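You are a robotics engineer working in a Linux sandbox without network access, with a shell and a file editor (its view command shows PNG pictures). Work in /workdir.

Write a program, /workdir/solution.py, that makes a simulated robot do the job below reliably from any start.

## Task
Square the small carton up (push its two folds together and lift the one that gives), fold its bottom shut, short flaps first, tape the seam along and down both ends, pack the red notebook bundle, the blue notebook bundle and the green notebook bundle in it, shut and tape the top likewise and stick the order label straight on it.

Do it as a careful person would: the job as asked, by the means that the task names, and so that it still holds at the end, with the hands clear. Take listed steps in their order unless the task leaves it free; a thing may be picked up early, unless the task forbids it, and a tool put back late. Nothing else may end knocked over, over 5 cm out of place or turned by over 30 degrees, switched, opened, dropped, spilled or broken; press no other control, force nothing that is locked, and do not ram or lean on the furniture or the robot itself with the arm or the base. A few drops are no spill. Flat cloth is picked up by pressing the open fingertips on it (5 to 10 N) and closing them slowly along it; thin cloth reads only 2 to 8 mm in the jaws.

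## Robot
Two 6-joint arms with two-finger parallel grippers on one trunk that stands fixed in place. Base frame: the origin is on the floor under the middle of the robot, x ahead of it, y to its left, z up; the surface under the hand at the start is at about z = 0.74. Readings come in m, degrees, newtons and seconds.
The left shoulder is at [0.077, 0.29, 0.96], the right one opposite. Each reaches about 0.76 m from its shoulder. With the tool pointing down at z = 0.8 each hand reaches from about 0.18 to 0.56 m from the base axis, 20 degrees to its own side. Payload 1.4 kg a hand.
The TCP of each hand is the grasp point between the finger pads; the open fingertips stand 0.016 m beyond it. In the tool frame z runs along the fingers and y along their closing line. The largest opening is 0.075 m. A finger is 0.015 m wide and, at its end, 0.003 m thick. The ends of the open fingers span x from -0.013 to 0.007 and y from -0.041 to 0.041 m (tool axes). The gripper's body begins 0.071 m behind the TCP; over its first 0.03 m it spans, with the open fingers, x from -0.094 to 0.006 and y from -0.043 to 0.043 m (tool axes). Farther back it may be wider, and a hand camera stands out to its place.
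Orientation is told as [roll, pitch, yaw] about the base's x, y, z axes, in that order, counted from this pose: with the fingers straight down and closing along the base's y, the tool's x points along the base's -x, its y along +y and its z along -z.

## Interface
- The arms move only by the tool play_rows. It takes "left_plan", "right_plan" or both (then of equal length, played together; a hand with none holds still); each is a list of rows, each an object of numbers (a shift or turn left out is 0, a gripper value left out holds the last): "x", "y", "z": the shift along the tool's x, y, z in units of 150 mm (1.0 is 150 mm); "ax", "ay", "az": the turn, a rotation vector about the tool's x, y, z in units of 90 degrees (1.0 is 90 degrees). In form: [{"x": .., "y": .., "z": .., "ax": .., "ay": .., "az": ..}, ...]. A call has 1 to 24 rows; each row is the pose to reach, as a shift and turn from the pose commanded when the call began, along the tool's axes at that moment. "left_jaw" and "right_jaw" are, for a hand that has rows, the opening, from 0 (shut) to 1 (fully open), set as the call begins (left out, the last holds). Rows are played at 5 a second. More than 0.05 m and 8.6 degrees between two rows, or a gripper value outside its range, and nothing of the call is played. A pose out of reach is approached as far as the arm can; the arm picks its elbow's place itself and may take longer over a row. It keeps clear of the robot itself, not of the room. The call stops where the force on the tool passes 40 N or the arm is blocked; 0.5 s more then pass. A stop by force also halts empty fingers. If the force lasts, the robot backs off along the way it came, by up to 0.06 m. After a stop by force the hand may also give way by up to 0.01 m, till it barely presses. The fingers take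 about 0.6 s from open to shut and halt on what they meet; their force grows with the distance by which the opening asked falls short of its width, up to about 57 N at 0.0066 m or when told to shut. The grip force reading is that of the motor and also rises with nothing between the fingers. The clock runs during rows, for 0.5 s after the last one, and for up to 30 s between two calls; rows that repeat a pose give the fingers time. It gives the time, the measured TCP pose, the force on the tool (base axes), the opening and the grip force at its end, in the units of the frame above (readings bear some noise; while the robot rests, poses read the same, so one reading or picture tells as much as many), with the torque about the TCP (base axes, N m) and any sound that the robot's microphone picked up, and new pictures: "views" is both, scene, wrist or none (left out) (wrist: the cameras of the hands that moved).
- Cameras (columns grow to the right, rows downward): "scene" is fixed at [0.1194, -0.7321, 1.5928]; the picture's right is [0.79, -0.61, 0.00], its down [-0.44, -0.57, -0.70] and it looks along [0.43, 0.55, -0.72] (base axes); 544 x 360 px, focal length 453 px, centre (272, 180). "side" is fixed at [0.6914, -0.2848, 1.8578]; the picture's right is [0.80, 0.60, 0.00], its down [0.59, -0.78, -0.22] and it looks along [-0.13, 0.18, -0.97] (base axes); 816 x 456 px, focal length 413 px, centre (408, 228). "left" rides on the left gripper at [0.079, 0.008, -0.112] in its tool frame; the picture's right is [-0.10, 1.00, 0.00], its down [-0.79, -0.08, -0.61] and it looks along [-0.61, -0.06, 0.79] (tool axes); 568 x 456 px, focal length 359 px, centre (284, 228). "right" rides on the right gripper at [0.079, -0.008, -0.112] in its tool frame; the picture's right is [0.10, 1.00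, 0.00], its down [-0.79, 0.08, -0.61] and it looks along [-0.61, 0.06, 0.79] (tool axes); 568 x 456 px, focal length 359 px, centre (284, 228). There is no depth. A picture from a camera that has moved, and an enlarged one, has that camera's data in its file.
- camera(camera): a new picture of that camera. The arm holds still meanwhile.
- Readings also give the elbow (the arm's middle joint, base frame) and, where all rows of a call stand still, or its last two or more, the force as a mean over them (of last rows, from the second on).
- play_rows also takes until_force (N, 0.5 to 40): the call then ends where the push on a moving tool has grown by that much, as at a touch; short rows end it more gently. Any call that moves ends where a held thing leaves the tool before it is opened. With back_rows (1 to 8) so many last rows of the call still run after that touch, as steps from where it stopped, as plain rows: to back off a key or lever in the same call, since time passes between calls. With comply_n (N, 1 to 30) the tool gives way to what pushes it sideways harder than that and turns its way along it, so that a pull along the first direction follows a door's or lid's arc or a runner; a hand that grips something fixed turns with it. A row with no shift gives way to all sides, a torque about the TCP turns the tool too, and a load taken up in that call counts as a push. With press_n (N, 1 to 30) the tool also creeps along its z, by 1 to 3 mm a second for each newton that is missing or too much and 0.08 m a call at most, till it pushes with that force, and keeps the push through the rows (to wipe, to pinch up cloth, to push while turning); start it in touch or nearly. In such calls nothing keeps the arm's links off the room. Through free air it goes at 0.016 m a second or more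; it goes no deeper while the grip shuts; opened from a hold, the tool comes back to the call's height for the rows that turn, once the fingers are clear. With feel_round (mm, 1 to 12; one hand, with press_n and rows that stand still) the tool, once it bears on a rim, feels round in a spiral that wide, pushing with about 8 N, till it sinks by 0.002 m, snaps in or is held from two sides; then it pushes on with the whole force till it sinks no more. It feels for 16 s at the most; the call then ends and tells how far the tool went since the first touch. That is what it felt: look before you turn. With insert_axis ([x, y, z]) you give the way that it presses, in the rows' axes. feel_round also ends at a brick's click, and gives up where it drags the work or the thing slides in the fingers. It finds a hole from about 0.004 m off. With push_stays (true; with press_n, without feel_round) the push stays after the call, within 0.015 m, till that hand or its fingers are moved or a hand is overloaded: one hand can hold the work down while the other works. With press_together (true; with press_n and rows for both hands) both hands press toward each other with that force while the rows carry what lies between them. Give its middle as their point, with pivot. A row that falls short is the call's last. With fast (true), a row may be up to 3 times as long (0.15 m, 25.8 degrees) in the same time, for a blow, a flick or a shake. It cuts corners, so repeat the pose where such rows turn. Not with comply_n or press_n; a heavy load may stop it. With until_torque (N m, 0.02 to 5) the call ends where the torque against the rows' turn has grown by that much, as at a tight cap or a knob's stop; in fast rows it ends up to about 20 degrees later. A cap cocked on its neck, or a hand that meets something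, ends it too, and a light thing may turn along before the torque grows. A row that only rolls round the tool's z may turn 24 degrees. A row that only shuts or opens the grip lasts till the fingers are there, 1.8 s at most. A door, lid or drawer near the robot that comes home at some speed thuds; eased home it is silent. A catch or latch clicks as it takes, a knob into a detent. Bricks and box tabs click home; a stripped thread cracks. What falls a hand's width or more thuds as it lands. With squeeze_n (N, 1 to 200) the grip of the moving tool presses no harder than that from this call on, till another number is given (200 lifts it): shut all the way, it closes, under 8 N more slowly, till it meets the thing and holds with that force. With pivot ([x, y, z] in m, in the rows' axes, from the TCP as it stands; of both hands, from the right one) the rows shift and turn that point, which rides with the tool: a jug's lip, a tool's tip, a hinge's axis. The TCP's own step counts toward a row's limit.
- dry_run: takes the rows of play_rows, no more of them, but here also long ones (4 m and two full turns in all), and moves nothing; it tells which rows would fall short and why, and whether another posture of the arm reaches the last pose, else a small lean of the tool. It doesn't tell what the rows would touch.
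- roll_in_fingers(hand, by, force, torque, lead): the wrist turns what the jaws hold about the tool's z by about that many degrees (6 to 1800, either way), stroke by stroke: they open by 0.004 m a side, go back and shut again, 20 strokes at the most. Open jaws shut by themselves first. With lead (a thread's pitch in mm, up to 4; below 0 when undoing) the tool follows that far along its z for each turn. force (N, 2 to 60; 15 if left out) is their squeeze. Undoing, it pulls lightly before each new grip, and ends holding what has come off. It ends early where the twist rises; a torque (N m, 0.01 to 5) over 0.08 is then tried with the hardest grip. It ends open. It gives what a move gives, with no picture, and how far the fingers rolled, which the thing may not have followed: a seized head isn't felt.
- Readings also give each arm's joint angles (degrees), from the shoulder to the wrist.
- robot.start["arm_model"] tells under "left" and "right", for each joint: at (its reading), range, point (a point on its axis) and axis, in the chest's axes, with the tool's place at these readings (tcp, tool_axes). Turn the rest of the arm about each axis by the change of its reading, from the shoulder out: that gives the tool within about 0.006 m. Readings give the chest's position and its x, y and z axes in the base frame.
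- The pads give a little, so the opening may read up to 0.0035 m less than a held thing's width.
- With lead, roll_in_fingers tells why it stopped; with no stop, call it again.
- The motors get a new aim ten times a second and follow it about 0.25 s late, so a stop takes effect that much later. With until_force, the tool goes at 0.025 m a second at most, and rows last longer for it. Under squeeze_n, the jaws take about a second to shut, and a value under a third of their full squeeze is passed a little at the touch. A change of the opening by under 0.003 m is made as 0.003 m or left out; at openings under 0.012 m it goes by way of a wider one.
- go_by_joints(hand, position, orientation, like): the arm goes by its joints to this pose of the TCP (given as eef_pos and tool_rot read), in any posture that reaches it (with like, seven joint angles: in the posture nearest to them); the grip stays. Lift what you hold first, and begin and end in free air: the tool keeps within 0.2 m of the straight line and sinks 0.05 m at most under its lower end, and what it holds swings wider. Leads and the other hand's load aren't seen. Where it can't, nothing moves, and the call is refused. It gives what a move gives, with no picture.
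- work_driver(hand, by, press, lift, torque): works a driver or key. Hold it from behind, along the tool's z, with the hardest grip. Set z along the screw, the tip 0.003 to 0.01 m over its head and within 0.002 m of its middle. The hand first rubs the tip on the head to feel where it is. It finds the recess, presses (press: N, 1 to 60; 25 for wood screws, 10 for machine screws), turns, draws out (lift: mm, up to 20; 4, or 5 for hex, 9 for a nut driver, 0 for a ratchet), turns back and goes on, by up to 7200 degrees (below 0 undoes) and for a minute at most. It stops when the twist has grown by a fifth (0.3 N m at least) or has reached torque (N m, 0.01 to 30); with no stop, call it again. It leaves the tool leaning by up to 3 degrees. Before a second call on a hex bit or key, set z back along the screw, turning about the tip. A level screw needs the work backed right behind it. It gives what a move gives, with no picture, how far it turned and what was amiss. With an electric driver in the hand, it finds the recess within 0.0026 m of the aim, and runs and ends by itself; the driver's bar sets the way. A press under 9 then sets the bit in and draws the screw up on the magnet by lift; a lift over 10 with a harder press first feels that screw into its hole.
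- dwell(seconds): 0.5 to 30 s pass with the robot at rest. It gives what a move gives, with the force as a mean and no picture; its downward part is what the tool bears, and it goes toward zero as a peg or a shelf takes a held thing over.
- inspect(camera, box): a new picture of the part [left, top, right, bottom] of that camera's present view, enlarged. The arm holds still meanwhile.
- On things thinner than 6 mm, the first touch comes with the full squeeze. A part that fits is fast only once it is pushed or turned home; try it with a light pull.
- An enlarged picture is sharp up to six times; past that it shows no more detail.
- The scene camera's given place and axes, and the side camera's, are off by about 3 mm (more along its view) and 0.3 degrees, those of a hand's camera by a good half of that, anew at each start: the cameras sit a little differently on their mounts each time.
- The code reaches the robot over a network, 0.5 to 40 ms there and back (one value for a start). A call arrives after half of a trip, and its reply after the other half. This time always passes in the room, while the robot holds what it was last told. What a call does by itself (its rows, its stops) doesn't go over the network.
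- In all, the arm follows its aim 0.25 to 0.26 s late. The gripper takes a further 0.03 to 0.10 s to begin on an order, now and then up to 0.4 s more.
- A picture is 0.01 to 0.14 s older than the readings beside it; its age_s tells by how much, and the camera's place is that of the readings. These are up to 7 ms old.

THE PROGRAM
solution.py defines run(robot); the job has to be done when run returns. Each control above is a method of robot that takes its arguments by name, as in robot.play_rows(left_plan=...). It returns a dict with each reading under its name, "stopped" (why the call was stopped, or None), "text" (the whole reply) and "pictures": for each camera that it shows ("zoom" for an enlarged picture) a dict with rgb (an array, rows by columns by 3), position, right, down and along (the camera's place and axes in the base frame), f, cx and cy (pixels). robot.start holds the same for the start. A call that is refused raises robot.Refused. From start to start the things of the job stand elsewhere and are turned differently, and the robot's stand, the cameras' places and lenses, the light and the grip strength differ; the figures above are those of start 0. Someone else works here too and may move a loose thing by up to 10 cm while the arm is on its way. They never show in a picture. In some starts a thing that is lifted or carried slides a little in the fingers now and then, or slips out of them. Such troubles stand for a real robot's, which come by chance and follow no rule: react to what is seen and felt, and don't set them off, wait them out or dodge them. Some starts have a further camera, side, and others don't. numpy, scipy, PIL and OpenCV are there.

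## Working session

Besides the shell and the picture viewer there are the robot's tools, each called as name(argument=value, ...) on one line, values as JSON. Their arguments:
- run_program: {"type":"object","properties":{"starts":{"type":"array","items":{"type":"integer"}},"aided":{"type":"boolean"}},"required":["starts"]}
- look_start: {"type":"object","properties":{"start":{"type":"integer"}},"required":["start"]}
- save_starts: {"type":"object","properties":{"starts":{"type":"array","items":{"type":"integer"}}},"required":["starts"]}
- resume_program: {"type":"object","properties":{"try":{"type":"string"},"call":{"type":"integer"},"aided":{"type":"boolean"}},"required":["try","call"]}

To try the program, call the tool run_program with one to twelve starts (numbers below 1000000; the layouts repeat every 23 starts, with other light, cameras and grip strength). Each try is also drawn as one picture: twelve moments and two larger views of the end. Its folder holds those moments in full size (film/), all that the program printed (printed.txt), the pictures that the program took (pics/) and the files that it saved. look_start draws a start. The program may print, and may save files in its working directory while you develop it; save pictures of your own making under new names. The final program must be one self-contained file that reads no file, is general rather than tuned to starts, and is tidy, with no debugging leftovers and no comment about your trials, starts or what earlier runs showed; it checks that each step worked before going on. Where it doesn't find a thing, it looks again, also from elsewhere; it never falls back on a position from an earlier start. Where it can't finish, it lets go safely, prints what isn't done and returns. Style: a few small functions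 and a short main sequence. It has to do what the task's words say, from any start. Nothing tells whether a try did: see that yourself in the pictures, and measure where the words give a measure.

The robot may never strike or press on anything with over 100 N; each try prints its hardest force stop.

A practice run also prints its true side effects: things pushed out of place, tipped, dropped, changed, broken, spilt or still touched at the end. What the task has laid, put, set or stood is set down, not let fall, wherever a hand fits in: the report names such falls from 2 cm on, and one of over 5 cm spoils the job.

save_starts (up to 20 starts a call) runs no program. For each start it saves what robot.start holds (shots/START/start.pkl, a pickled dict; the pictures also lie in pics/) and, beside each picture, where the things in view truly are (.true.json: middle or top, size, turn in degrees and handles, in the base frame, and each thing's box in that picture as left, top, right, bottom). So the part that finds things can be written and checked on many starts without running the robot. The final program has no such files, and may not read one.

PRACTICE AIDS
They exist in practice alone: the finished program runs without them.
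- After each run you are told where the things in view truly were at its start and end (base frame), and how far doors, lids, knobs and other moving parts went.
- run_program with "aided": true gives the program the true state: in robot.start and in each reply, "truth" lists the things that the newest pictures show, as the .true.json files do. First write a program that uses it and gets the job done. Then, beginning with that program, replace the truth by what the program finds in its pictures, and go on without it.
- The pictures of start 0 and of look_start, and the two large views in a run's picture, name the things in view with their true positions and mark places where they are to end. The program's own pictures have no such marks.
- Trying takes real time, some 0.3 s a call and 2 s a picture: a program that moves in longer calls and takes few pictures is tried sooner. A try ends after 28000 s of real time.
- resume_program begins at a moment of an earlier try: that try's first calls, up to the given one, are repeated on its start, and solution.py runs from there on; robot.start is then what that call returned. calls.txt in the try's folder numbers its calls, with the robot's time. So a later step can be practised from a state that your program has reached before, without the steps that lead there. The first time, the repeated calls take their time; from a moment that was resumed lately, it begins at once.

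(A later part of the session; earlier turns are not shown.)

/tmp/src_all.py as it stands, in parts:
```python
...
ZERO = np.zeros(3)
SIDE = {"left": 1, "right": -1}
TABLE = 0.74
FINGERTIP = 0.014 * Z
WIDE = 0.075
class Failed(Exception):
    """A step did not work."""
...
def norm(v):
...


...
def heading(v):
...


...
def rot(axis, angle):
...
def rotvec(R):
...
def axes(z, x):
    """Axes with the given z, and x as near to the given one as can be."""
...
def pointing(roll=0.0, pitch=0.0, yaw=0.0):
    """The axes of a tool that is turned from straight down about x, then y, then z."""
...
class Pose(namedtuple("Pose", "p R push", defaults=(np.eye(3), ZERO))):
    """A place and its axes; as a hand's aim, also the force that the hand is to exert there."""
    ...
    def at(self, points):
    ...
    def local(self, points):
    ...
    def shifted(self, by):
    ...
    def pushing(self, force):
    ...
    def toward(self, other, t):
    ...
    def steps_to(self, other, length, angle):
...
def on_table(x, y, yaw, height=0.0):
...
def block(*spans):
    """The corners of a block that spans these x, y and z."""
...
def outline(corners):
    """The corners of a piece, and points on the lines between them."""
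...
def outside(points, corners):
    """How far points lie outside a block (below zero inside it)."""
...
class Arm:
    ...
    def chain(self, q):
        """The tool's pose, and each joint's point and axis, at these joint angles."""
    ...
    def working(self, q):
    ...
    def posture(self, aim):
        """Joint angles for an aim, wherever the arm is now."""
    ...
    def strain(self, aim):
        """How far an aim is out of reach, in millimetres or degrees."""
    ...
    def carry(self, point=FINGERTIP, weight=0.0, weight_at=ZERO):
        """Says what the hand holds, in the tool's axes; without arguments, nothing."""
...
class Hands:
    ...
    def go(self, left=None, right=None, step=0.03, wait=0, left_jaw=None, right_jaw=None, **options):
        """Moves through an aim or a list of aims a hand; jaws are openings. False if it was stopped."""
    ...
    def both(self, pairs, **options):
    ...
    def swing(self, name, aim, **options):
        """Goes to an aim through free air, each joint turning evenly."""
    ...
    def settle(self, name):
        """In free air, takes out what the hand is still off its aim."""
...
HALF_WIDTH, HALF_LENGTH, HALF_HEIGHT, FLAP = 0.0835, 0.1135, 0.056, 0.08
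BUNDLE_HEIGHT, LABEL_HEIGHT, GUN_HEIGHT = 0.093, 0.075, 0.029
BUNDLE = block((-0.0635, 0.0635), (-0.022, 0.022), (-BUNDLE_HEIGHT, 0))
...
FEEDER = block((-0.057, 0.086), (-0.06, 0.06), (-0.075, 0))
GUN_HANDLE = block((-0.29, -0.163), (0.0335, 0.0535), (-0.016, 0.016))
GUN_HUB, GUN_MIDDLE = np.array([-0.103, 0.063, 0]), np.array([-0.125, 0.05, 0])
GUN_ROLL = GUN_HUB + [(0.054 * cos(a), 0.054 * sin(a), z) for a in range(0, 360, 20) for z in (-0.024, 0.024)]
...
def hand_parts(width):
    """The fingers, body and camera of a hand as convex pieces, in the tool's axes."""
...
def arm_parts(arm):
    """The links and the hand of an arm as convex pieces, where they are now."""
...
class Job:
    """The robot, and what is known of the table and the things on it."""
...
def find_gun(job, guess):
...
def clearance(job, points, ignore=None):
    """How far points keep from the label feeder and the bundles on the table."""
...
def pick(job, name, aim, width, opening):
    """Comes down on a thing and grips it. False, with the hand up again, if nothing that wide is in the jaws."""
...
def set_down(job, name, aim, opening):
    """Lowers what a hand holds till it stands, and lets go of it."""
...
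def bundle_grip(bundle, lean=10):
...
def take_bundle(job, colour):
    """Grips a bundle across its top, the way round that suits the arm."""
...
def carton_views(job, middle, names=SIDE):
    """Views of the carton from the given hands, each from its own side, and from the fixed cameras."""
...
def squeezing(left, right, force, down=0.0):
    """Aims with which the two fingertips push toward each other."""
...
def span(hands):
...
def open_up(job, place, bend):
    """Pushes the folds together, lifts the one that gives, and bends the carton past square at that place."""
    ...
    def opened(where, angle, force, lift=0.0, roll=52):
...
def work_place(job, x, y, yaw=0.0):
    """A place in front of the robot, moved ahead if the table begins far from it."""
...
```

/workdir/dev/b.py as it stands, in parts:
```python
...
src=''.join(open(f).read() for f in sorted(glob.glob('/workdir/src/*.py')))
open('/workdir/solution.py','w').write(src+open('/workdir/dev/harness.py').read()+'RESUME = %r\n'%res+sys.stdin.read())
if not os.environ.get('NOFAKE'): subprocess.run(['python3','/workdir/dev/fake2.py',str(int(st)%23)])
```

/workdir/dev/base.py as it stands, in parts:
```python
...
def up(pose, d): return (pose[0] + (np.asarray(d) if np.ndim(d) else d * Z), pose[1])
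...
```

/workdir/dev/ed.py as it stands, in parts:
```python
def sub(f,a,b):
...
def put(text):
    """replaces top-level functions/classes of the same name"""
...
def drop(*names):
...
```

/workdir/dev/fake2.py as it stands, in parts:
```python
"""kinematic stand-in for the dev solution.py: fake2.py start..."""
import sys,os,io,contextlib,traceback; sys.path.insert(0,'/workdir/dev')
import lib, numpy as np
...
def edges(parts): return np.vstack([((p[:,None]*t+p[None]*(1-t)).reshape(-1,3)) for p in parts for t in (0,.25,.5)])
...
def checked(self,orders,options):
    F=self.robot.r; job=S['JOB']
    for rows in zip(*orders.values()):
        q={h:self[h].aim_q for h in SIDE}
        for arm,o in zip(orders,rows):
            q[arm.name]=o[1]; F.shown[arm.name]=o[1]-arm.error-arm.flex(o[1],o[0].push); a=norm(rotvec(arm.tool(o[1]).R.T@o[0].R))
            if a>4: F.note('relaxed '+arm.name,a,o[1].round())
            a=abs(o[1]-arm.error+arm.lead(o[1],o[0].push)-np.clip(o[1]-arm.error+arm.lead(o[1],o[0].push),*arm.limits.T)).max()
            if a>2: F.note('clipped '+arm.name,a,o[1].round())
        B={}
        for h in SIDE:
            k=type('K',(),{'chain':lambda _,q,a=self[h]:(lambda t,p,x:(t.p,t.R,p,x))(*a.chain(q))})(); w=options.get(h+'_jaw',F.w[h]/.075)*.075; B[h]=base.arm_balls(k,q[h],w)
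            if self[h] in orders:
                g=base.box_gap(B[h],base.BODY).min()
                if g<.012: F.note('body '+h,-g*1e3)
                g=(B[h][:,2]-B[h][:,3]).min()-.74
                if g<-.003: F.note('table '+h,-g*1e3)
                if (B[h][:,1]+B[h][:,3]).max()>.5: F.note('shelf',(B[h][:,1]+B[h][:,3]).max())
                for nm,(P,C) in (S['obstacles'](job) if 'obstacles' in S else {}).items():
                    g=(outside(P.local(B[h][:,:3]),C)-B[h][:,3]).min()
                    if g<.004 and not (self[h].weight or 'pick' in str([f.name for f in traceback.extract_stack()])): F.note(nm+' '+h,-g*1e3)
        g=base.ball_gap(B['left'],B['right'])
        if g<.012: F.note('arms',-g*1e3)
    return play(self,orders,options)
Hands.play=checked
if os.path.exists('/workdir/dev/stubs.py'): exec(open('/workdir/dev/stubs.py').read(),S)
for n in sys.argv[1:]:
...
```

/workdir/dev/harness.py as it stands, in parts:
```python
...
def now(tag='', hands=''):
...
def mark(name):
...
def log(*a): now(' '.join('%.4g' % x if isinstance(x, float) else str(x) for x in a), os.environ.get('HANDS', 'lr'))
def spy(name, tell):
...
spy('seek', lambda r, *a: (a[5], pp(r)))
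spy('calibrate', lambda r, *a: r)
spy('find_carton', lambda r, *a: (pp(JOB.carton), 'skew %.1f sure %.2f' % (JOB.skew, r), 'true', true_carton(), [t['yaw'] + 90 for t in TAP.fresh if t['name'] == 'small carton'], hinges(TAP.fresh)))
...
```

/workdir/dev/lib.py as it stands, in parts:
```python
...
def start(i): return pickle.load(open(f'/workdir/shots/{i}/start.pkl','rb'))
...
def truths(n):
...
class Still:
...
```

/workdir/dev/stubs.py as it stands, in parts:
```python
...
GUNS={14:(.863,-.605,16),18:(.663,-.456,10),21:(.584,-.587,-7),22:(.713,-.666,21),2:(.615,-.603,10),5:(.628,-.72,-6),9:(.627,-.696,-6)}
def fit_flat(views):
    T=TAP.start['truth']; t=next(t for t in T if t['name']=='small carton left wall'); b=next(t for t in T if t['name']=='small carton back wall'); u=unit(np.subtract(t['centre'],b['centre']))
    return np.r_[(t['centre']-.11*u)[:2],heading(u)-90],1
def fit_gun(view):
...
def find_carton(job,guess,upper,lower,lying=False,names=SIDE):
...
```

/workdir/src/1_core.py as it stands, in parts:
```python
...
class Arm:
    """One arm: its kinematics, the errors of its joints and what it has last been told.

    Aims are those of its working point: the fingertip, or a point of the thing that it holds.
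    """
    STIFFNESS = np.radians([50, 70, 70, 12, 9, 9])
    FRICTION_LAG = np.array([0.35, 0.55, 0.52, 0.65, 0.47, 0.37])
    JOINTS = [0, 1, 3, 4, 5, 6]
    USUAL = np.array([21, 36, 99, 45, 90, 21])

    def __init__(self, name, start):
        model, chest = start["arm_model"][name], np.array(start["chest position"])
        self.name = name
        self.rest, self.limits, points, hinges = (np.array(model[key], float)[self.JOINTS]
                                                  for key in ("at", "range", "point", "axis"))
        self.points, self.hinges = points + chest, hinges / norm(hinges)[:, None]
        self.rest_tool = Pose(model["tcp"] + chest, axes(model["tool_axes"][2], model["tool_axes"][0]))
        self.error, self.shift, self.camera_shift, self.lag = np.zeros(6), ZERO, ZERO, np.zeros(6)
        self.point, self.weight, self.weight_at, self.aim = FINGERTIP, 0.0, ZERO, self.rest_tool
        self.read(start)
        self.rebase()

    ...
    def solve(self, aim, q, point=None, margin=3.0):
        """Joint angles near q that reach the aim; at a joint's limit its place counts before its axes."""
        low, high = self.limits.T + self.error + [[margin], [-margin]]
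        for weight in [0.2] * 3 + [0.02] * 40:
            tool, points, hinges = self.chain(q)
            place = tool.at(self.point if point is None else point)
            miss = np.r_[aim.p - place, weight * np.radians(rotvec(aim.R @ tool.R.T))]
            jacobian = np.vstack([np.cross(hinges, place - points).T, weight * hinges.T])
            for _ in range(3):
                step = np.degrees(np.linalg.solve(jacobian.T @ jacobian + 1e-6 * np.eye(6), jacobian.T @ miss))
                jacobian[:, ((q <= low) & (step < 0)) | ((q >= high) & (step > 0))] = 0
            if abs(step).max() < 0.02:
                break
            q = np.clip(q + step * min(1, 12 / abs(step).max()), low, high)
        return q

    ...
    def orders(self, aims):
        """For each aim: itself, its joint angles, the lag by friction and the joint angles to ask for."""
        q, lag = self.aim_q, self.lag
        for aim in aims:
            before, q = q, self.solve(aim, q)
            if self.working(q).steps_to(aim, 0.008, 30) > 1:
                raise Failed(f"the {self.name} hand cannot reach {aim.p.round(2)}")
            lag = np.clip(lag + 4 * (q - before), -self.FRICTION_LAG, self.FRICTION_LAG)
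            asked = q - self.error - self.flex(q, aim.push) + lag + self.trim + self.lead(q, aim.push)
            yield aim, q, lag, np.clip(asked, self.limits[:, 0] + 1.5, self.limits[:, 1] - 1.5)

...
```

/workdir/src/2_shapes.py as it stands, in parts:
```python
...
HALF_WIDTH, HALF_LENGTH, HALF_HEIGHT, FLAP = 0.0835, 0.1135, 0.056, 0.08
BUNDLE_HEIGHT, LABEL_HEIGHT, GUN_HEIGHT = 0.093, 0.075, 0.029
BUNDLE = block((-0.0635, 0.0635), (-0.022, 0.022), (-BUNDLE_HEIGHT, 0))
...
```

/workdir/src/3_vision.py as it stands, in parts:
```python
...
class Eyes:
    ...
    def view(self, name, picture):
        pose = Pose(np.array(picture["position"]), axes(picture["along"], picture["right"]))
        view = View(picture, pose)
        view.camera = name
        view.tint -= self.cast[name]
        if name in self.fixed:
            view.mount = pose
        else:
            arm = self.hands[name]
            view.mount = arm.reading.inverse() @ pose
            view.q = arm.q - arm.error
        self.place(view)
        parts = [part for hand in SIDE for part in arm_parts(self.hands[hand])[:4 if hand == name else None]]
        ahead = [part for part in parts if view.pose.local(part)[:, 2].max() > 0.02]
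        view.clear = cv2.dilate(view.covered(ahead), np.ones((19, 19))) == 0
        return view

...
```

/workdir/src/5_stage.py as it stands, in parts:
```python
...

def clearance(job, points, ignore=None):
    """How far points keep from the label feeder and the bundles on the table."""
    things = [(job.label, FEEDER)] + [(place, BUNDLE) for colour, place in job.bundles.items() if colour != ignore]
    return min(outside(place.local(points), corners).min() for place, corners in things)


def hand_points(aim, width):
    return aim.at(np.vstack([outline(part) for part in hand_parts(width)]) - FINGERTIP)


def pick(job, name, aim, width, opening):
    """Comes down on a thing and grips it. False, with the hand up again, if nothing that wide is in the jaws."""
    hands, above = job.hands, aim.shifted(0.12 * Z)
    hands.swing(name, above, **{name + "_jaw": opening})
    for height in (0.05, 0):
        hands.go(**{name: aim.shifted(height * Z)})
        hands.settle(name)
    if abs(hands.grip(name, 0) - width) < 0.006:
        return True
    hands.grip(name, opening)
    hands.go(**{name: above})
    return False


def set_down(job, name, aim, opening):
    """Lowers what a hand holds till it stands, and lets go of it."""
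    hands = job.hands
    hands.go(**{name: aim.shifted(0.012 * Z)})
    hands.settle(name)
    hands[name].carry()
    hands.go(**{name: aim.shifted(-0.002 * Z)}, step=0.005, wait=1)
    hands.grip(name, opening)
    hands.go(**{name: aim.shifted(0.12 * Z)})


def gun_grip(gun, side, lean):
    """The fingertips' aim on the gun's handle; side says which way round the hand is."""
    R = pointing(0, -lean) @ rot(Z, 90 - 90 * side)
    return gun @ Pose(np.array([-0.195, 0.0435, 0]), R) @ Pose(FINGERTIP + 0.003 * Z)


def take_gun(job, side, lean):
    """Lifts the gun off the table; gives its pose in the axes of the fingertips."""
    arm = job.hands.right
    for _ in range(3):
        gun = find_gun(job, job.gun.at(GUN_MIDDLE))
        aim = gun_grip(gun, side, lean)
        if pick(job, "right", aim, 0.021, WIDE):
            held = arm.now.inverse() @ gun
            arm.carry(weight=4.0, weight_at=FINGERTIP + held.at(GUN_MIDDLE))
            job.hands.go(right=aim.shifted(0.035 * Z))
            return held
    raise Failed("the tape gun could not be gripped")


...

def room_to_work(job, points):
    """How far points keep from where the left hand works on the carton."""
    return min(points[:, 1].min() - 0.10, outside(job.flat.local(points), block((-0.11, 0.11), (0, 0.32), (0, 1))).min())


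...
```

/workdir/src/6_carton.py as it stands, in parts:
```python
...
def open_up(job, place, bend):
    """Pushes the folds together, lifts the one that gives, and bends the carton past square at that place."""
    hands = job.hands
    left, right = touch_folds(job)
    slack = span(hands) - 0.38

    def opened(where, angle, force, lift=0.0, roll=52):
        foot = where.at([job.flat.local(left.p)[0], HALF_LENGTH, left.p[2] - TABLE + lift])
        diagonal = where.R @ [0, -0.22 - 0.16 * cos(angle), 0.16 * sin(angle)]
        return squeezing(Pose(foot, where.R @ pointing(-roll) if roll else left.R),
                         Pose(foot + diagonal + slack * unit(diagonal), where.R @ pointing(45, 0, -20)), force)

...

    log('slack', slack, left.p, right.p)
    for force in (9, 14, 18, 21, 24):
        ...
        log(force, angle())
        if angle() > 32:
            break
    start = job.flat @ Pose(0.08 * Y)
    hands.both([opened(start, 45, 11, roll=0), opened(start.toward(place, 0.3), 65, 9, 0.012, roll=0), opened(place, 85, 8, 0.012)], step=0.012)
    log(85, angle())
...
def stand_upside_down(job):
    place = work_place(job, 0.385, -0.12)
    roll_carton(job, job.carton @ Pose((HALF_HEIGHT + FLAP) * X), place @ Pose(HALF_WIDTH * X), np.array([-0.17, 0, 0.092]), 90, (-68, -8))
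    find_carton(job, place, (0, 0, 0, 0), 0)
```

```bash
cd /workdir && python3 - <<'E'
import sys; sys.path.insert(0,'/workdir/dev')
from ed import *
put('''def clearance(job, points, ignore=None):
    """How far points keep from the label feeder, the tape gun and the bundles on the table."""
    things = [(job.label, FEEDER), (job.gun, GUN_HANDLE), (job.gun, GUN_ROLL)]
    things += [(place, BUNDLE) for colour, place in job.bundles.items() if colour != ignore]
    return min(outside(place.local(points), corners).min() for place, corners in things)


def hand_points(aim, width):
    return aim.at(np.vstack([outline(part) for part in hand_parts(width)]) - FINGERTIP)


def easiest(job, name, aims):
    """The first of the aims that is within reach and clear of things, or else the nearest to that."""
    return min(aims, key=lambda aim: max(1, job.hands[name].strain(aim)) - 1000 * min(0.02, clearance(job, hand_points(aim, 0))))


def gun_grip(back=0.195, lean=20, turn=0):
    """The fingertips' aim on the gun's handle, that far back from its roller."""
    return Pose(np.array([-back, 0.0435, 0]), pointing(0, -lean) @ rot(Z, turn)) @ Pose(FINGERTIP + 0.003 * Z)


def take_gun(job, grip):
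    """Lifts the gun off the table; gives its pose in the axes of the fingertips."""
    arm = job.hands.right
    for _ in range(3):
        gun = find_gun(job, job.gun.at(GUN_MIDDLE))
        if pick(job, "right", gun @ grip, 0.021, WIDE):
            arm.carry(weight=4.0, weight_at=FINGERTIP + grip.local(GUN_MIDDLE))
            return job.hands.go(right=arm.aim.shifted(0.035 * Z))
    raise Failed("the tape gun could not be gripped")


def move_gun(job, goal):
    grip = min((gun_grip(*way) for way in ((0.195, 20), (0.195, 32), (0.22, 35), (0.25, 35))),
               key=lambda grip: max(2, *(job.hands.right.strain((gun @ grip).shifted(0.015 * X)) for gun in (job.gun, goal))))
    take_gun(job, grip)
    job.hands.go(right=(goal @ grip).shifted(0.035 * Z))
    set_down(job, "right", goal @ grip, WIDE)
    job.gun = goal


def gun_stand(job):
    """Where the gun is out of the way and can be gripped the way round that taping needs."""
    handle = np.array([max(0.28, job.near_edge - 0.04), -0.69, 0])
    yaw = heading(handle - job.hands.right.points[0]) + 78
    return on_table(*handle[:2], yaw, GUN_HEIGHT) @ Pose(-GUN_HANDLE.mean(0))


def free_place(job, colour):
    """A place for a bundle that is out of the way and easy to reach."""
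    def crowding(place):
        points, reach = place.at(outline(BUNDLE)), norm((place.p - job.hands.left.points[0])[:2])
        margins = (points[:, 0].min() - job.near_edge + 0.03, min(job.left_edge + 0.02, 0.44) - points[:, 1].max(),
                   points[:, 1].min() - WORK_ROOM + 0.02, 0.5 - reach, reach - 0.24, clearance(job, points, colour) - 0.015)
        return np.exp(-100 * np.array(margins)).sum()

    places = block(np.arange(0.3, 0.56, 0.015), np.arange(0.13, 0.4, 0.015), (0, -45, -85))
    return min((on_table(*place, BUNDLE_HEIGHT) for place in places), key=crowding)


def make_room(job):
    """Stands the bundles clear of where the carton is made up."""
    for colour in sorted(job.bundles, key=lambda colour: -job.bundles[colour].p[1]):
        if job.bundles[colour].at(BUNDLE)[:, 1].min() < WORK_ROOM:
            take_bundle(job, colour)
            job.bundles[colour] = free_place(job, colour)
            aim = bundle_grip(job.bundles[colour])
            job.hands.go(left=[job.hands.left.aim.shifted(0.12 * Z), aim.shifted(0.12 * Z)])
            set_down(job, "left", aim, 0.07)


def touch_folds(job, left, right, force):
    """Brings the shut hands down beside the flat carton and squeezes it: the left on the table, the right just over it."""
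    hands = job.hands
    hands.swing("left", left.shifted(0.13 * Z), left_jaw=0)
    hands.swing("right", right.shifted(0.13 * Z), right_jaw=0)
    hands.go(left.shifted(0.02 * Z), right.shifted(0.02 * Z))
    hands.go(*(aim.shifted(-0.004 * Z).pushing(-1.5 * Z) for aim in (left, right)), step=0.008)
    left, right = left.shifted((hands.left.now.p[2] - TABLE) * Z), right.shifted((hands.right.now.p[2] - TABLE + 0.004) * Z)
    hands.go(left, right)
    hands.settle("right")
    hands.go(left.shifted(-0.012 * job.flat.R[:, 1]), right.shifted(0.032 * job.flat.R[:, 1]), step=0.005)
    hands.go(*squeezing(left._replace(p=hands.left.now.p), right._replace(p=hands.right.now.p), force))
    return left._replace(p=hands.left.now.p), right._replace(p=hands.right.now.p)


def find_flat(job):
    views = carton_views(job, job.flat.p)
    place, sureness = fit_flat(views)
    job.flat = on_table(*place)


def slide_flat(job, goal):
    """Slides the flat carton to the goal by its two near corners."""
    find_flat(job)
    aims = [easiest(job, name, [Pose(job.flat.at([-0.1, side * 0.207, 0]), pointing(-side * roll, pitch, job.flat.yaw / 2 + yaw))
                                for roll, yaw, pitch in product((30, 20), (0, side * 20), (-10, -25, -35))])
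            for name, side in SIDE.items()]
    aims = touch_folds(job, *aims, 4)
    log('slide', span(job.hands))
    ways = [[Pose(job.flat.toward(goal, t).at(job.flat.local(aim.p)), aim.R) for aim in aims] for t in np.linspace(0, 1, 5)]
    job.hands.both([squeezing(*pair, 4) for pair in ways], step=0.012)
    log('slid', span(job.hands))
    job.hands.both([[aim.shifted([0, side * 0.015, up]) for aim, side in zip(ways[-1], (1, -1))] for up in (0, 0.13)])


def square_up(job):
    place = work_place(job, 0.40, -0.21)
    gun_first = job.flat.p[1] > place.p[1] - 0.03
    if gun_first:
        move_gun(job, gun_stand(job))
    slide_flat(job, place)
    job.flat = place
    if not gun_first:
        move_gun(job, gun_stand(job))
    mark('slid')
    find_flat(job)
    place = work_place(job, 0.43, -0.24)
    open_up(job, place, 107)
    find_carton(job, place, (0, 0, 0, 0), 0, lying=True)
''')
drop('room_to_work')
sub(5,'def clearance(','WORK_ROOM = 0.11\n\n\ndef clearance(')
sub(5,'; gives its pose in the axes of the fingertips','')
sub(6,"left, right = touch_folds(job)","left, right = touch_folds(job, job.flat @ Pose(0.207 * Y, pointing(-32, -12)), job.flat @ Pose(-0.21 * Y, pointing(45, 0, -20)), 7)")
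sub(6,"[job.flat.local(left.p)[0], HALF","[0, HALF")
sub(6,"where.R @ pointing(-roll) if roll else left.R","where.R @ pointing(-roll, -12)")
sub(6,"11, roll=0), opened(start.toward(place, 0.3), 65, 9, 0.012, roll=0)","11, roll=32), opened(start.toward(place, 0.3), 65, 9, 0.012, roll=32)")
sub(6,"place @ Pose(HALF_WIDTH * X)","place @ Pose(-HALF_WIDTH * X)")
sub('dev/stubs.py',"def fit_flat(views):\n","def fit_flat(views):\n    if JOB.flat: return np.r_[JOB.flat.p[:2],JOB.flat.yaw],1\n")
sub('dev/fake2.py',"if g<-.003:","if g<-.008:")
sub('dev/fake2.py',"'pick' in str([f.name for f in traceback.extract_stack()])","{'pick','set_down'}&{f.name for f in traceback.extract_stack()}")
sub('dev/harness.py',"spy('calibrate'","spy('fit_flat', lambda r, *a: r)\nspy('calibrate'")
E
cat > dev/all.sh <<'E'
#!/bin/bash
# fake check on all layouts, only the lines that differ
cd /workdir; python3 dev/fake2.py $(seq 0 11) > /tmp/fa.txt & python3 dev/fake2.py $(seq 12 22) > /tmp/fb.txt; wait
cat /tmp/fa.txt /tmp/fb.txt | awk '/^fake/{n=$2; if(NF>3)print; next}{k=$1" "$2" "$3; if($1=="arms"||$1=="shelf"){k=$1" "$2;v=$3}else v=$4; if($1=="CRASH")print; else a[k]=a[k]" "n":"int(v)}END{for(k in a)print k, substr(a[k],1,110)}' | cut -c1-230
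E
chmod +x dev/all.sh; echo "def body(job):
    survey(job); mark('survey'); make_room(job); mark('room'); square_up(job); mark('square'); stand_upside_down(job)" | NOFAKE=1 python3 dev/b.py; time dev/all.sh
```

```text
fake 14 t=38 FAILED the right hand cannot reach [ 0.61 -0.63  0.83] ['square_up', 'move_gun', 'take_gun', 'pick', 'go', 'orders']
fake 17 t=38 FAILED the left hand cannot reach [ 0.5  -0.    0.86] ['make_room', 'take_bundle', 'pick', 'go', 'orders']
fake 22 t=102 FAILED the right hand cannot reach [ 0.41 -0.7   0.79] ['square_up', 'move_gun', 'go', 'orders']
body left square_up>find_flat>carton_views>look  11:-9
red left square_up>slide_flat>touch_folds  10:3 21:27
feeder left square_up>open_up  5:2
body left square_up>slide_flat>touch_folds  0:3 10:33 11:51 18:40
body right square_up>slide_flat>touch_folds  1:18 8:15 10:16 16:40 18:46 21:5
body left stand_upside_down>roll_carton  0:-9 1:-9 2:-9 3:-9 4:-9 5:-9 6:-9 7:-9 8:-9 9:-9 10:-9 11:-9 12:-9 13:-9 15:-9 16:-9 18:-9 19:-9 20:-9 21:-9
red left square_up>slide_flat  21:23
feeder left square_up>slide_flat>touch_folds  13:0
body right stand_upside_down>roll_carton  0:-9 1:-9 2:-9 3:-9 4:-9 5:-9 6:-9 7:-9 8:-9 9:-9 10:-9 11:-9 12:-9 13:-9 15:-9 16:-9 18:-9 19:-9 20:-9 21:-9
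body left square_up>slide_flat  0:15 1:19 2:6 3:5 4:4 5:9 6:6 7:47 8:17 9:3 10:44 11:47 12:7 13:47 15:6 16:47 18:25 19:47 20:8 21:47 22:-1
body right square_up>slide_flat  1:18 8:12 9:26 10:15 12:43 13:12 16:40 18:46 21:13 22:-3
real	0m28.506s
user	0m51.632s
sys	0m0.299s
```

```bash
cd /workdir && python3 - <<'E'
import sys; sys.path.insert(0,'/workdir/dev')
from lib import *
job=Job(Still(start(2))); L,R=job.hands.left,job.hands.right; job.near_edge=.288
print(R.limits.tolist())
for g in (on_table(.713,-.666,21,GUN_HEIGHT),gun_stand(job),on_table(.863,-.605,16,GUN_HEIGHT)):
  for w in ((0.195, 20), (0.195, 32), (0.22, 35), (0.25, 35)):
    a=g@gun_grip(*w); print(w,*[(R.strain(b).round(),R.posture(b).round()) for b in (a,a.shifted(.035*Z),a.shifted(.12*Z))])
for t in truths(17):
    if 'bundle' in t['name']:
        for turn in (0,180): a=bundle_grip(on_table(*t['centre'][:2],t['yaw']+90+turn,.093)); print(t['centre'],a.yaw.round(),*[(L.strain(b).round(),L.posture(b).round()) for b in (a,a.shifted(.12*Z))])
E
```

```text
[[-148.0, 173.0], [-88.0, 118.0], [2.0, 175.0], [-88.0, 88.0], [2.0, 178.0], [-118.0, 118.0]]
(0.195, 20) (np.float64(12.0), array([-42.,  86.,  12.,  64.,  72., -60.])) (np.float64(19.0), array([-42.,  83.,  11.,  69.,  72., -60.])) (np.float64(15.0), array([-42.,  73.,  13.,  72.,  72., -60.]))
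(0.195, 32) (np.float64(6.0), array([-45.,  81.,  24.,  54.,  61., -60.])) (np.float64(10.0), array([-45.,  77.,  23.,  59.,  61., -60.])) (np.float64(10.0), array([-45.,  74.,  13.,  70.,  61., -59.]))
(0.22, 35) (np.float64(6.0), array([-48.,  90.,   6.,  68.,  58., -64.])) (np.float64(7.0), array([-48.,  86.,   5.,  71.,  58., -64.])) (np.float64(13.0), array([-48.,  74.,  11.,  74.,  58., -63.]))
(0.25, 35) (np.float64(4.0), array([-51.,  88.,   9.,  69.,  57., -68.])) (np.float64(4.0), array([-51.,  83.,  11.,  72.,  57., -68.])) (np.float64(8.0), array([-51.,  68.,  24.,  70.,  57., -66.]))
(0.195, 20) (np.float64(0.0), array([-58.,  50.,  82.,  43.,  71., -75.])) (np.float64(0.0), array([-58.,  47.,  79.,  49.,  71., -75.])) (np.float64(0.0), array([-58.,  41.,  69.,  65.,  71., -75.]))
(0.195, 32) (np.float64(0.0), array([-63.,  49.,  85.,  40.,  59., -79.])) (np.float64(0.0), array([-63.,  45.,  83.,  45.,  59., -79.])) (np.float64(0.0), array([-63.,  39.,  73.,  61.,  59., -79.]))
(0.22, 35) (np.float64(0.0), array([-67.,  49.,  86.,  41.,  55., -83.])) (np.float64(0.0), array([-67.,  45.,  84.,  47.,  55., -83.])) (np.float64(0.0), array([-67.,  39.,  74.,  63.,  55., -83.]))
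(0.25, 35) (np.float64(0.0), array([-71.,  49.,  85.,  44.,  55., -88.])) (np.float64(0.0), array([-71.,  46.,  83.,  50.,  55., -88.])) (np.float64(0.0), array([-71.,  39.,  74.,  66.,  55., -88.]))
(0.195, 20) (np.float64(25.0), array([-29.,  88.,  13.,  42.,  77., -40.])) (np.float64(43.0), array([-29.,  85.,  11.,  51.,  76., -40.])) (np.float64(53.0), array([-29.,  76.,  11.,  58.,  76., -39.]))
(0.195, 32) (np.float64(27.0), array([-31.,  89.,  12.,  42.,  69., -39.])) (np.float64(32.0), array([-31.,  86.,  11.,  47.,  69., -39.])) (np.float64(37.0), array([-31.,  77.,  11.,  53.,  68., -37.]))
(0.22, 35) (np.float64(12.0), array([-33.,  83.,  25.,  34.,  66., -39.])) (np.float64(22.0), array([-33.,  85.,  11.,  49.,  65., -40.])) (np.float64(27.0), array([-33.,  77.,  11.,  55.,  65., -39.]))
(0.25, 35) (np.float64(13.0), array([-35.,  88.,  12.,  50.,  64., -43.])) (np.float64(17.0), array([-35.,  82.,  17.,  51.,  64., -43.])) (np.float64(21.0), array([-35.,  76.,  11.,  60.,  64., -42.]))
[0.514, -0.004, 0.786] -19.0 (np.float64(47.0), array([  40.,   79.,   15.,   85.,   98., -115.])) (np.float64(50.0), array([  40.,   61.,   24.,   85.,   96., -115.]))
[0.514, -0.004, 0.786] 161.0 (np.float64(4.0), array([34., 79., 11., 78., 93., 15.])) (np.float64(9.0), array([34., 65., 13., 83., 92., 15.]))
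[0.384, 0.102, 0.786] -162.0 (np.float64(0.0), array([ 31.,  30., 103.,  41.,  98.,  49.])) (np.float64(0.0), array([31., 23., 85., 66., 98., 49.]))
[0.384, 0.102, 0.786] 18.0 (np.float64(13.0), array([  35.,   33.,   98.,   54.,   87., -115.])) (np.float64(13.0), array([  35.,   26.,   80.,   79.,   87., -115.]))
[0.603, 0.188, 0.786] -163.0 (np.float64(6.0), array([12., 73., 24., 71., 95., 28.])) (np.float64(15.0), array([12., 68.,  8., 85., 95., 28.]))
[0.603, 0.188, 0.786] 17.0 (np.float64(35.0), array([  16.,   80.,   12.,   85.,   92., -115.])) (np.float64(38.0), array([  16.,   62.,   21.,   85.,   91., -115.]))
```

```bash
cd /workdir && python3 - <<'E'
import sys; sys.path.insert(0,'/workdir/dev')
from ed import *
sub(1,"        self.points, self.hinges = points","        self.limits[2, 0] = self.STRAIGHT_ELBOW\n        self.points, self.hinges = points")
sub(1,"    JOINTS = [0, 1, 3, 4, 5, 6]\n","    JOINTS = [0, 1, 3, 4, 5, 6]\n    STRAIGHT_ELBOW = 21\n")
sub(1,"steps_to(aim, 0.008, 30) > 1","steps_to(aim, 0.008, 45) > 1")
put('''def arm_parts(arm, q, width):
    """The hand and the links of an arm as convex pieces, from the fingers to the shoulder."""
    tool, joints, hinges = arm.chain(q)
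    links = [Pose(joints[k], axes(joints[k + 1] - joints[k], hinges[k])).at(
        block((-half, half), (-half, half), (-half, norm(joints[k + 1] - joints[k]) + half)))
        for k, half in ((4, 0.036), (3, 0.036), (2, 0.046), (1, 0.046))]
    return [tool.at(part) for part in hand_parts(width)] + links


def clearance(job, points, ignore=None):
    """How far points keep from the robot's stand and from the things beside the carton."""
    things = [(Pose(ZERO), ROBOT_STAND), (job.label, FEEDER), (job.gun, GUN_HANDLE), (job.gun, GUN_ROLL)]
    things += [(place, BUNDLE) for colour, place in job.bundles.items() if colour != ignore]
    return min(outside(place.local(points), corners).min() for place, corners in things)


def awkwardness(job, name, aim):
    """How far an aim is out of reach or too near to things, in millimetres or degrees."""
    arm = job.hands[name]
    points = np.vstack([outline(part) for part in arm_parts(arm, arm.posture(aim), 0)[:-2]])
    return int(arm.strain(aim) + 1000 * max(0, 0.02 - clearance(job, points)))


def slide_flat(job, goal):
    """Slides the flat carton to the goal by its two folded edges."""
    def easiest(name, x):
        aims = [Pose(job.flat.at([x, SIDE[name] * 0.207, 0]), pointing(-SIDE[name] * roll, pitch, job.flat.yaw / 2 + yaw))
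                for roll, yaw, pitch in product((30, 20), (0, 20, -20), (0, -15, -30))]
        return min(((awkwardness(job, name, aim), aim) for aim in aims), key=lambda choice: choice[0])

    find_flat(job)
    choices = min(([easiest(name, x) for name in SIDE] for x in (-0.02, -0.09)), key=lambda pair: pair[0][0] + pair[1][0])
    left, right = touch_folds(job, choices[0][1], choices[1][1], 4)
    log('slide', span(job.hands), [c[0] for c in choices])
    left = goal @ Pose(job.flat.local(left.p), pointing(-30))
    right = goal @ Pose(job.flat.local(right.p), pointing(30))
    job.hands.go(*squeezing(left, right, 4), step=0.012)
    log('slid', span(job.hands))
    job.hands.both([(left.shifted([0, 0.015, up]), right.shifted([0, -0.015, up])) for up in (0, 0.13)])
    job.flat = goal
''')
drop('hand_points','easiest')
sub(6,"    slide_flat(job, place)\n    job.flat = place\n","    slide_flat(job, place)\n")
sub(3,"parts = [part for hand in SIDE for part in arm_parts(self.hands[hand])[:4 if hand == name else None]]","parts = [part for arm in (self.hands.left, self.hands.right)\n                 for part in arm_parts(arm, arm.q, arm.width)[:4 if arm.name == name else None]]")
sub(2,"BUNDLE_HEIGHT, LABEL_HEIGHT,","ROBOT_STAND = block((-0.06, 0.18), (-0.42, 0.42), (0.82, 0.893))\nBUNDLE_HEIGHT, LABEL_HEIGHT,")
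sub(5,"((0.195, 20), (0.195, 32), (0.22, 35), (0.25, 35))","((0.195, 20), (0.195, 35), (0.22, 38), (0.25, 38))")
sub(5,"max(2, *(job.hands.right.strain((gun @ grip).shifted(0.015 * X)) for","max(8, *(job.hands.right.strain(gun @ grip) for")
E
echo "def body(job):
    survey(job); mark('survey'); make_room(job); mark('room'); square_up(job); mark('square'); stand_upside_down(job)" | NOFAKE=1 python3 dev/b.py; time dev/all.sh
```

```text
fake 8 t=25 FAILED the left hand cannot reach [0.5  0.09 0.93] ['make_room', 'go', 'orders']
fake 14 t=38 FAILED the right hand cannot reach [ 0.62 -0.63  0.83] ['square_up', 'move_gun', 'take_gun', 'pick', 'go', 'orders']
fake 17 t=38 FAILED the left hand cannot reach [ 0.5  -0.    0.86] ['make_room', 'take_bundle', 'pick', 'go', 'orders']
fake 21 t=59 FAILED the left hand cannot reach [0.51 0.09 0.76] ['square_up', 'slide_flat', 'touch_folds', 'go', 'orders']
fake 22 t=94 FAILED the right hand cannot reach [ 0.52 -0.69  0.81] ['square_up', 'move_gun', 'take_gun', 'pick', 'go', 'orders']
feeder left square_up>open_up  5:2
feeder left square_up>slide_flat  13:4
body right square_up>slide_flat>touch_folds  16:-8
body left stand_upside_down>roll_carton  0:-9 1:-9 2:-9 3:-9 4:-9 5:-9 6:-9 7:-9 9:-9 10:-9 11:-9 12:-9 13:-9 15:-9 16:-9 18:-9 19:-9 20:-9
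feeder left square_up>slide_flat>touch_folds  13:8
body right stand_upside_down>roll_carton  0:-9 1:-9 2:-9 3:-9 4:-9 5:-9 6:-9 7:-9 9:-9 10:-9 11:-9 12:-9 13:-9 15:-9 16:-9 18:-9 19:-9 20:-9
relaxed left make_room  12:19
body right square_up>slide_flat  16:-6
real	0m34.227s
user	1m2.219s
sys	0m0.318s
```

```bash
cd /workdir && cat > /tmp/s1.py <<'E'
import sys,time; sys.path.insert(0,'/workdir/dev')
from lib import *
job=Job(Still(start(2))); L=job.hands.left
def solve(self,aim,q,W,lam,trace=0):
    low, high = self.limits.T + self.error + [[3], [-3]]
    for n,weight in enumerate(W):
        tool, points, hinges = self.chain(q); place = tool.at(self.point)
        miss = np.r_[aim.p - place, weight * np.radians(rotvec(aim.R @ tool.R.T))]
        jacobian = np.vstack([np.cross(hinges, place - points).T, weight * hinges.T])
        for _ in range(3):
            step = np.degrees(np.linalg.solve(jacobian.T @ jacobian + lam * np.eye(6), jacobian.T @ miss))
            jacobian[:, ((q <= low) & (step < 0)) | ((q >= high) & (step > 0))] = 0
        if abs(step).max() < 0.02: break
        q = np.clip(q + step * min(1, 12 / abs(step).max()), low, high)
        if trace and n>len(W)-5: print(q.round(1),step.round(1))
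    return q,n
rng=np.random.default_rng(0); A=[Pose(np.array([rng.uniform(.3,.58),rng.uniform(-.05,.3),rng.uniform(.76,.95)]),pointing(rng.uniform(-20,0),rng.uniform(-20,10),rng.uniform(-70,40))) for _ in range(200)]
for W,lam in (([.2]*3+[.02]*40,1e-6),([.2]*3+[.03]*40,1e-4),([.2]*3+[.03]*40,3e-4),([.2]*3+[.04]*40,6e-4)):
    S=[solve(L,a,np.array([20.,20,95,30,90,0]),W,lam) for a in A]; e=np.array([norm(L.working(q).p-a.p) for (q,n),a in zip(S,A)])
    print(lam,np.sort(e)[-4:]*1e3,np.mean([n for q,n in S]),sum(n==42 for q,n in S))
    if lam==1e-6: solve(L,A[np.argmax(e)],np.array([20.,20,95,30,90,0]),W,lam,1)
E
python3 /tmp/s1.py
```

```text
1e-06 [ 7.502  8.786  8.932 10.815] 6.985 2
[ 19.1  58.   24.   85.   80.5 -21.4] [-1.6  0.1  0.   0.  -5.7 -6.3]
[ 20.6  57.9  24.   85.   86.1 -15.1] [ 1.5 -0.1  0.   0.   5.7  6.3]
[ 19.1  58.   24.   85.   80.5 -21.3] [-1.5  0.1  0.   0.  -5.6 -6.3]
[ 20.6  57.9  24.   85.   86.1 -15.1] [ 1.5 -0.1  0.   0.   5.6  6.2]
0.0001 [ 5.018  6.871  9.944 13.298] 9.635 0
0.0003 [1.659 1.719 1.907 2.962] 14.735 11
0.0006 [3.35  3.461 4.572 6.102] 15.865 16
```

```bash
cd /workdir && python3 - <<'E'
import sys; sys.path.insert(0,'/workdir/dev')
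from ed import *
sub(1,"""        for weight in [0.2] * 3 + [0.02] * 40:
            tool, points""","""        weight = 0.2
        for _ in range(50):
            if np.any((q <= low) | (q >= high)):
                weight = 0.03
            tool, points""")
sub(1,"1e-6 * np.eye(6)","3e-4 * np.eye(6)")
E
echo "def body(job):
    survey(job); mark('survey'); make_room(job); mark('room'); square_up(job); mark('square'); stand_upside_down(job)" | NOFAKE=1 python3 dev/b.py; dev/all.sh | grep -v 'body.*roll_carton'
```

```text
feeder left square_up>open_up  5:2
relaxed right square_up>open_up  0:5 1:5 2:5 3:5 4:5 5:5 6:5 7:5 8:5 9:5 10:5 11:5 12:5 13:5 14:7 15:5 16:5 17:5 18:5 19:5 20:4 21:5 22:5
feeder left square_up>slide_flat  13:4
body right square_up>slide_flat>touch_folds  16:-8
relaxed left square_up>slide_flat>touch_folds  21:4
relaxed left make_room>take_bundle>pick  17:5
feeder left square_up>slide_flat>touch_folds  13:8
relaxed right square_up>move_gun>take_gun>pick>grip  14:7 22:5
relaxed right square_up>move_gun>take_gun>pick  14:8 22:6
relaxed left make_room  8:4 17:8
body right square_up>slide_flat  16:-6
```

run_program(starts=[5], aided=true)

```text
start 5: the program ran to its end; ended at 225 s after 161 calls; force stops 1, the hardest at 40 N; side effects: none; picture: runs/052_start5/film.png
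truly, at the start (base frame, m): small carton middle [0.47, -0.159, 0.742], turned -86.0 degrees; notebook bundle middle [0.351, 0.031, 0.786], turned 10.0 degrees; small carton inside top [0.421, -0.162, 0.823], turned -86.0 degrees; notebook bundle middle [0.39, 0.181, 0.786], turned -175.0 degrees; notebook bundle middle [0.502, 0.194, 0.786], turned -68.0 degrees; order label middle [0.552, 0.049, 0.815], turned -72.0 degrees; small carton left bottom flap middle [0.376, -0.135, 0.748], turned to 0.0 degrees (shut 90.0, open 0.0); small carton front bottom flap middle [0.374, -0.166, 0.742], turned to 0.0 degrees (shut 90.0, open 0.0); small carton left wall middle [0.468, -0.129, 0.748], turned to 2.0 degrees (shut 90.0, open 0.0); small carton back bottom flap middle [0.385, -0.325, 0.751], turned to 0.0 degrees (shut 90.0, open 0.0); small carton right bottom flap middle [0.391, -0.355, 0.745], turned to -0.0 degrees (shut 90.0, open 0.0); small carton left top flap middle [0.56, -0.122, 0.748], turned to 0.0 degrees (shut 90.0, open 0.0); small carton back wall middle [0.482, -0.318, 0.751], turned to 178.0 degrees (shut 90.0, open 0.0); small carton front top flap middle [0.566, -0.152, 0.742], turned to 0.0 degrees (shut 90.0, open 0.0); small carton right wall middle [0.484, -0.348, 0.745], turned to 2.0 degrees (shut 90.0, open 0.0); label feeder middle [0.576, 0.057, 0.777], turned -72.0 degrees
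truly, at the end (base frame, m): small carton middle [0.425, -0.175, 0.742], turned -92.0 degrees; notebook bundle middle [0.505, 0.305, 0.786], turned 91.0 degrees; small carton inside top [0.375, -0.174, 0.823], turned -92.0 degrees; notebook bundle middle [0.39, 0.181, 0.786], turned -175.0 degrees; notebook bundle middle [0.502, 0.194, 0.786], turned -68.0 degrees; order label middle [0.552, 0.049, 0.815], turned -72.0 degrees; small carton back bottom flap middle [0.323, -0.332, 0.751], turned to 0.4 degrees (shut 90.0, open 0.0); small carton right bottom flap middle [0.325, -0.362, 0.744], turned to -0.1 degrees (shut 90.0, open 0.0); small carton back wall middle [0.419, -0.335, 0.751], turned to 178.0 degrees (shut 90.0, open 0.0); small carton right wall middle [0.418, -0.366, 0.745], turned to 2.0 degrees (shut 90.0, open 0.0); small carton front bottom flap middle [0.328, -0.172, 0.742], turned to 0.3 degrees (shut 90.0, open 0.0); small carton left bottom flap middle [0.333, -0.142, 0.748], turned to 0.1 degrees (shut 90.0, open 0.0); small carton left wall middle [0.426, -0.145, 0.748], turned to 2.0 degrees (shut 90.0, open 0.0); small carton back top flap middle [0.515, -0.339, 0.751], turned to 0.3 degrees (shut 90.0, open 0.0); label feeder middle [0.576, 0.057, 0.777], turned -72.0 degrees; small carton right top flap middle [0.51, -0.369, 0.745], turned to 0.1 degrees (shut 90.0, open 0.0)
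truly, parts that move: small carton left bottom flap turns from 90 (shut) to 0 (open) degrees: 0 at the start, 0 to 0.1 on the way, 0.1 at the end; small carton front bottom flap turns from 90 (shut) to 0 (open) degrees: 0 at the start, 0 to 0.3 on the way, 0.3 at the end; small carton left wall turns from 90 (shut) to 0 (open) degrees: 2 at the start, 2 to 2.4 on the way, 2 at the end; small carton back bottom flap turns from 90 (shut) to 0 (open) degrees: 0 at the start, 0 to 0.4 on the way, 0.4 at the end; small carton right bottom flap turns from 90 (shut) to 0 (open) degrees: -0 at the start, -0.1 to -0 on the way, -0.1 at the end; small carton left top flap turns from 90 (shut) to 0 (open) degrees: 0 at the start, -0.2 to 0.3 on the way, 0.3 at the end; small carton back wall turns from 90 (shut) to 0 (open) degrees: 178 at the start, 177.6 to 178 on the way, 178 at the end; small carton front top flap turns from 90 (shut) to 0 (open) degrees: 0 at the start, 0 to 0.4 on the way, 0.1 at the end
 blocked (hand on something outside); the commanded pose is now the measured one
24 0 kbf=0 fbf=0 ftf=0 lbf=0 ltf=0 lw=2 rbf=0 rtf=0 [ 0.414 -0.214  0.762] (13.0, 5) l [0.36  0.002 0.73 ] e[0. 0. 0.] F[-2.  2. -0.] r [ 0.458 -0.422  0.769] e[0. 0. 0.] F[ 2. -3. -1.]
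  NOTE 182 stopped in row 11 (right hand) the force on the tool passed its limit at 40 N (the readings are from after the stop); the commanded pose is n
85 63.39 kbf=0 ktf=0 fbf=0 lbf=0 ltf=0 lw=2 rbf=0 rtf=0 [ 0.406 -0.211  0.839] (3.0, 29) l [ 0.386 -0.024  0.748] e[0. 0. 0.] F[ 2. -1. -3.] r [ 0.409 -0.343  0.865] e[0. 0. 0.] F[ 0. -0.  1.]
95 100.1 kbf=0 fbf=0 ftf=0 lbf=0 ltf=0 lw=2 rbf=0 rtf=0 [ 0.429 -0.241  0.871] (2.0, 41) l [ 0.428 -0.13   0.781] e[-2. -3. 39.] F[-8. 20.  6.] r [ 0.44  -0.353  0.922] e[10. -8. 11.] F[  2. -13.   8.]
101.9 103.6 ktf=0 fbf=0 ftf=0 lbf=0 ltf=0 lw=2 rbf=0 rtf=0 [ 0.429 -0.239  0.873] (2.0, 42) l [ 0.43  -0.134  0.786] e[-0. -7. 44.] F[-7. 20.  6.] r [ 0.443 -0.347  0.926] e[ 13. -21.  18.] F[ -1. -22.  14.]
105.3 104 ktf=0 fbf=0 ftf=0 lbf=0 ltf=0 lw=2 rbf=0 rtf=0 [ 0.429 -0.236  0.875] (2.0, 43) l [ 0.43  -0.134  0.787] e[-0. -7. 45.] F[-9. 20.  6.] r [ 0.445 -0.342  0.931] e[ 15. -26.  24.] F[  0. -23.  17.]
108.3 104.9 ktf=0 fbf=0 ftf=0 lbf=0 ltf=0 lw=2 rbf=0 rtf=0 [ 0.429 -0.233  0.877] (2.0, 44) l [ 0.43  -0.133  0.788] e[-0. -6. 46.] F[-12.  22.   7.] r [ 0.447 -0.335  0.937] e[ 17. -27.  32.] F[ -2. -24.  17.]
free fbf=0 ftf=0 lbf=0 ltf=0 lw=2 rbf=0 rtf=0 [ 0.422 -0.256  0.746] (-2.0, 0) l [ 0.422 -0.063  0.972] e[-3.  2.  6.] F[-0. -1. -2.] r [ 0.419 -0.42   0.999] e[-1.  1. -1.] F[ 3. -3.  0.]
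  find_carton 198s (0.419 -0.253 -2.3) skew -87.5 sure 0.98 true [ 0.422 -0.256  0.746] [-2.0] kbf=0 fbf=0 lbf=0 ltf=0 lw=2 rbf=0 rtf=0
axle 0.1587 kbf=0 ktf=0 fbf=0 lbf=0 ltf=0 lw=2 rbf=0 rtf=0 [ 0.422 -0.256  0.746] (-2.0, 0) l [ 0.363 -0.174  0.86 ] e[-27. -36.  28.] F[ 1.  0. -1.] r [ 0.368 -0.331  0.835] e[-13.  34.   3.] F[-0. -3.  2.]
65 kbf=0 ktf=0 fbf=0 ftf=0 lbf=0 ltf=0 lw=2 rbf=0 [ 0.422 -0.256  0.746] (-2.0, 0) l [ 0.305 -0.03   0.963] e[ -7. -24.  24.] F[-1.  1. -2.] r [ 0.303 -0.209  0.948] e[-9. 25.  9.] F[-4. -0. -2.]
90 kbf=0 ktf=0 fbf=0 ftf=0 lbf=0 ltf=0 lw=2 rbf=0 [ 0.422 -0.256  0.746] (-2.0, 0) l [ 0.382 -0.031  0.923] e[-12. -25.  13.] F[-7.  3. -2.] r [ 0.384 -0.206  0.914] e[-9. 28.  4.] F[-7.  1. -1.]
  find_carton 225s (0.440 -0.193 23.0) skew -1.5 sure 0.46 true [ 0.422 -0.256  0.746] [-2.0] kbf=0 ktf=0 fbf=0 lbf=0 lw=2 rbf=0 rtf=0
```

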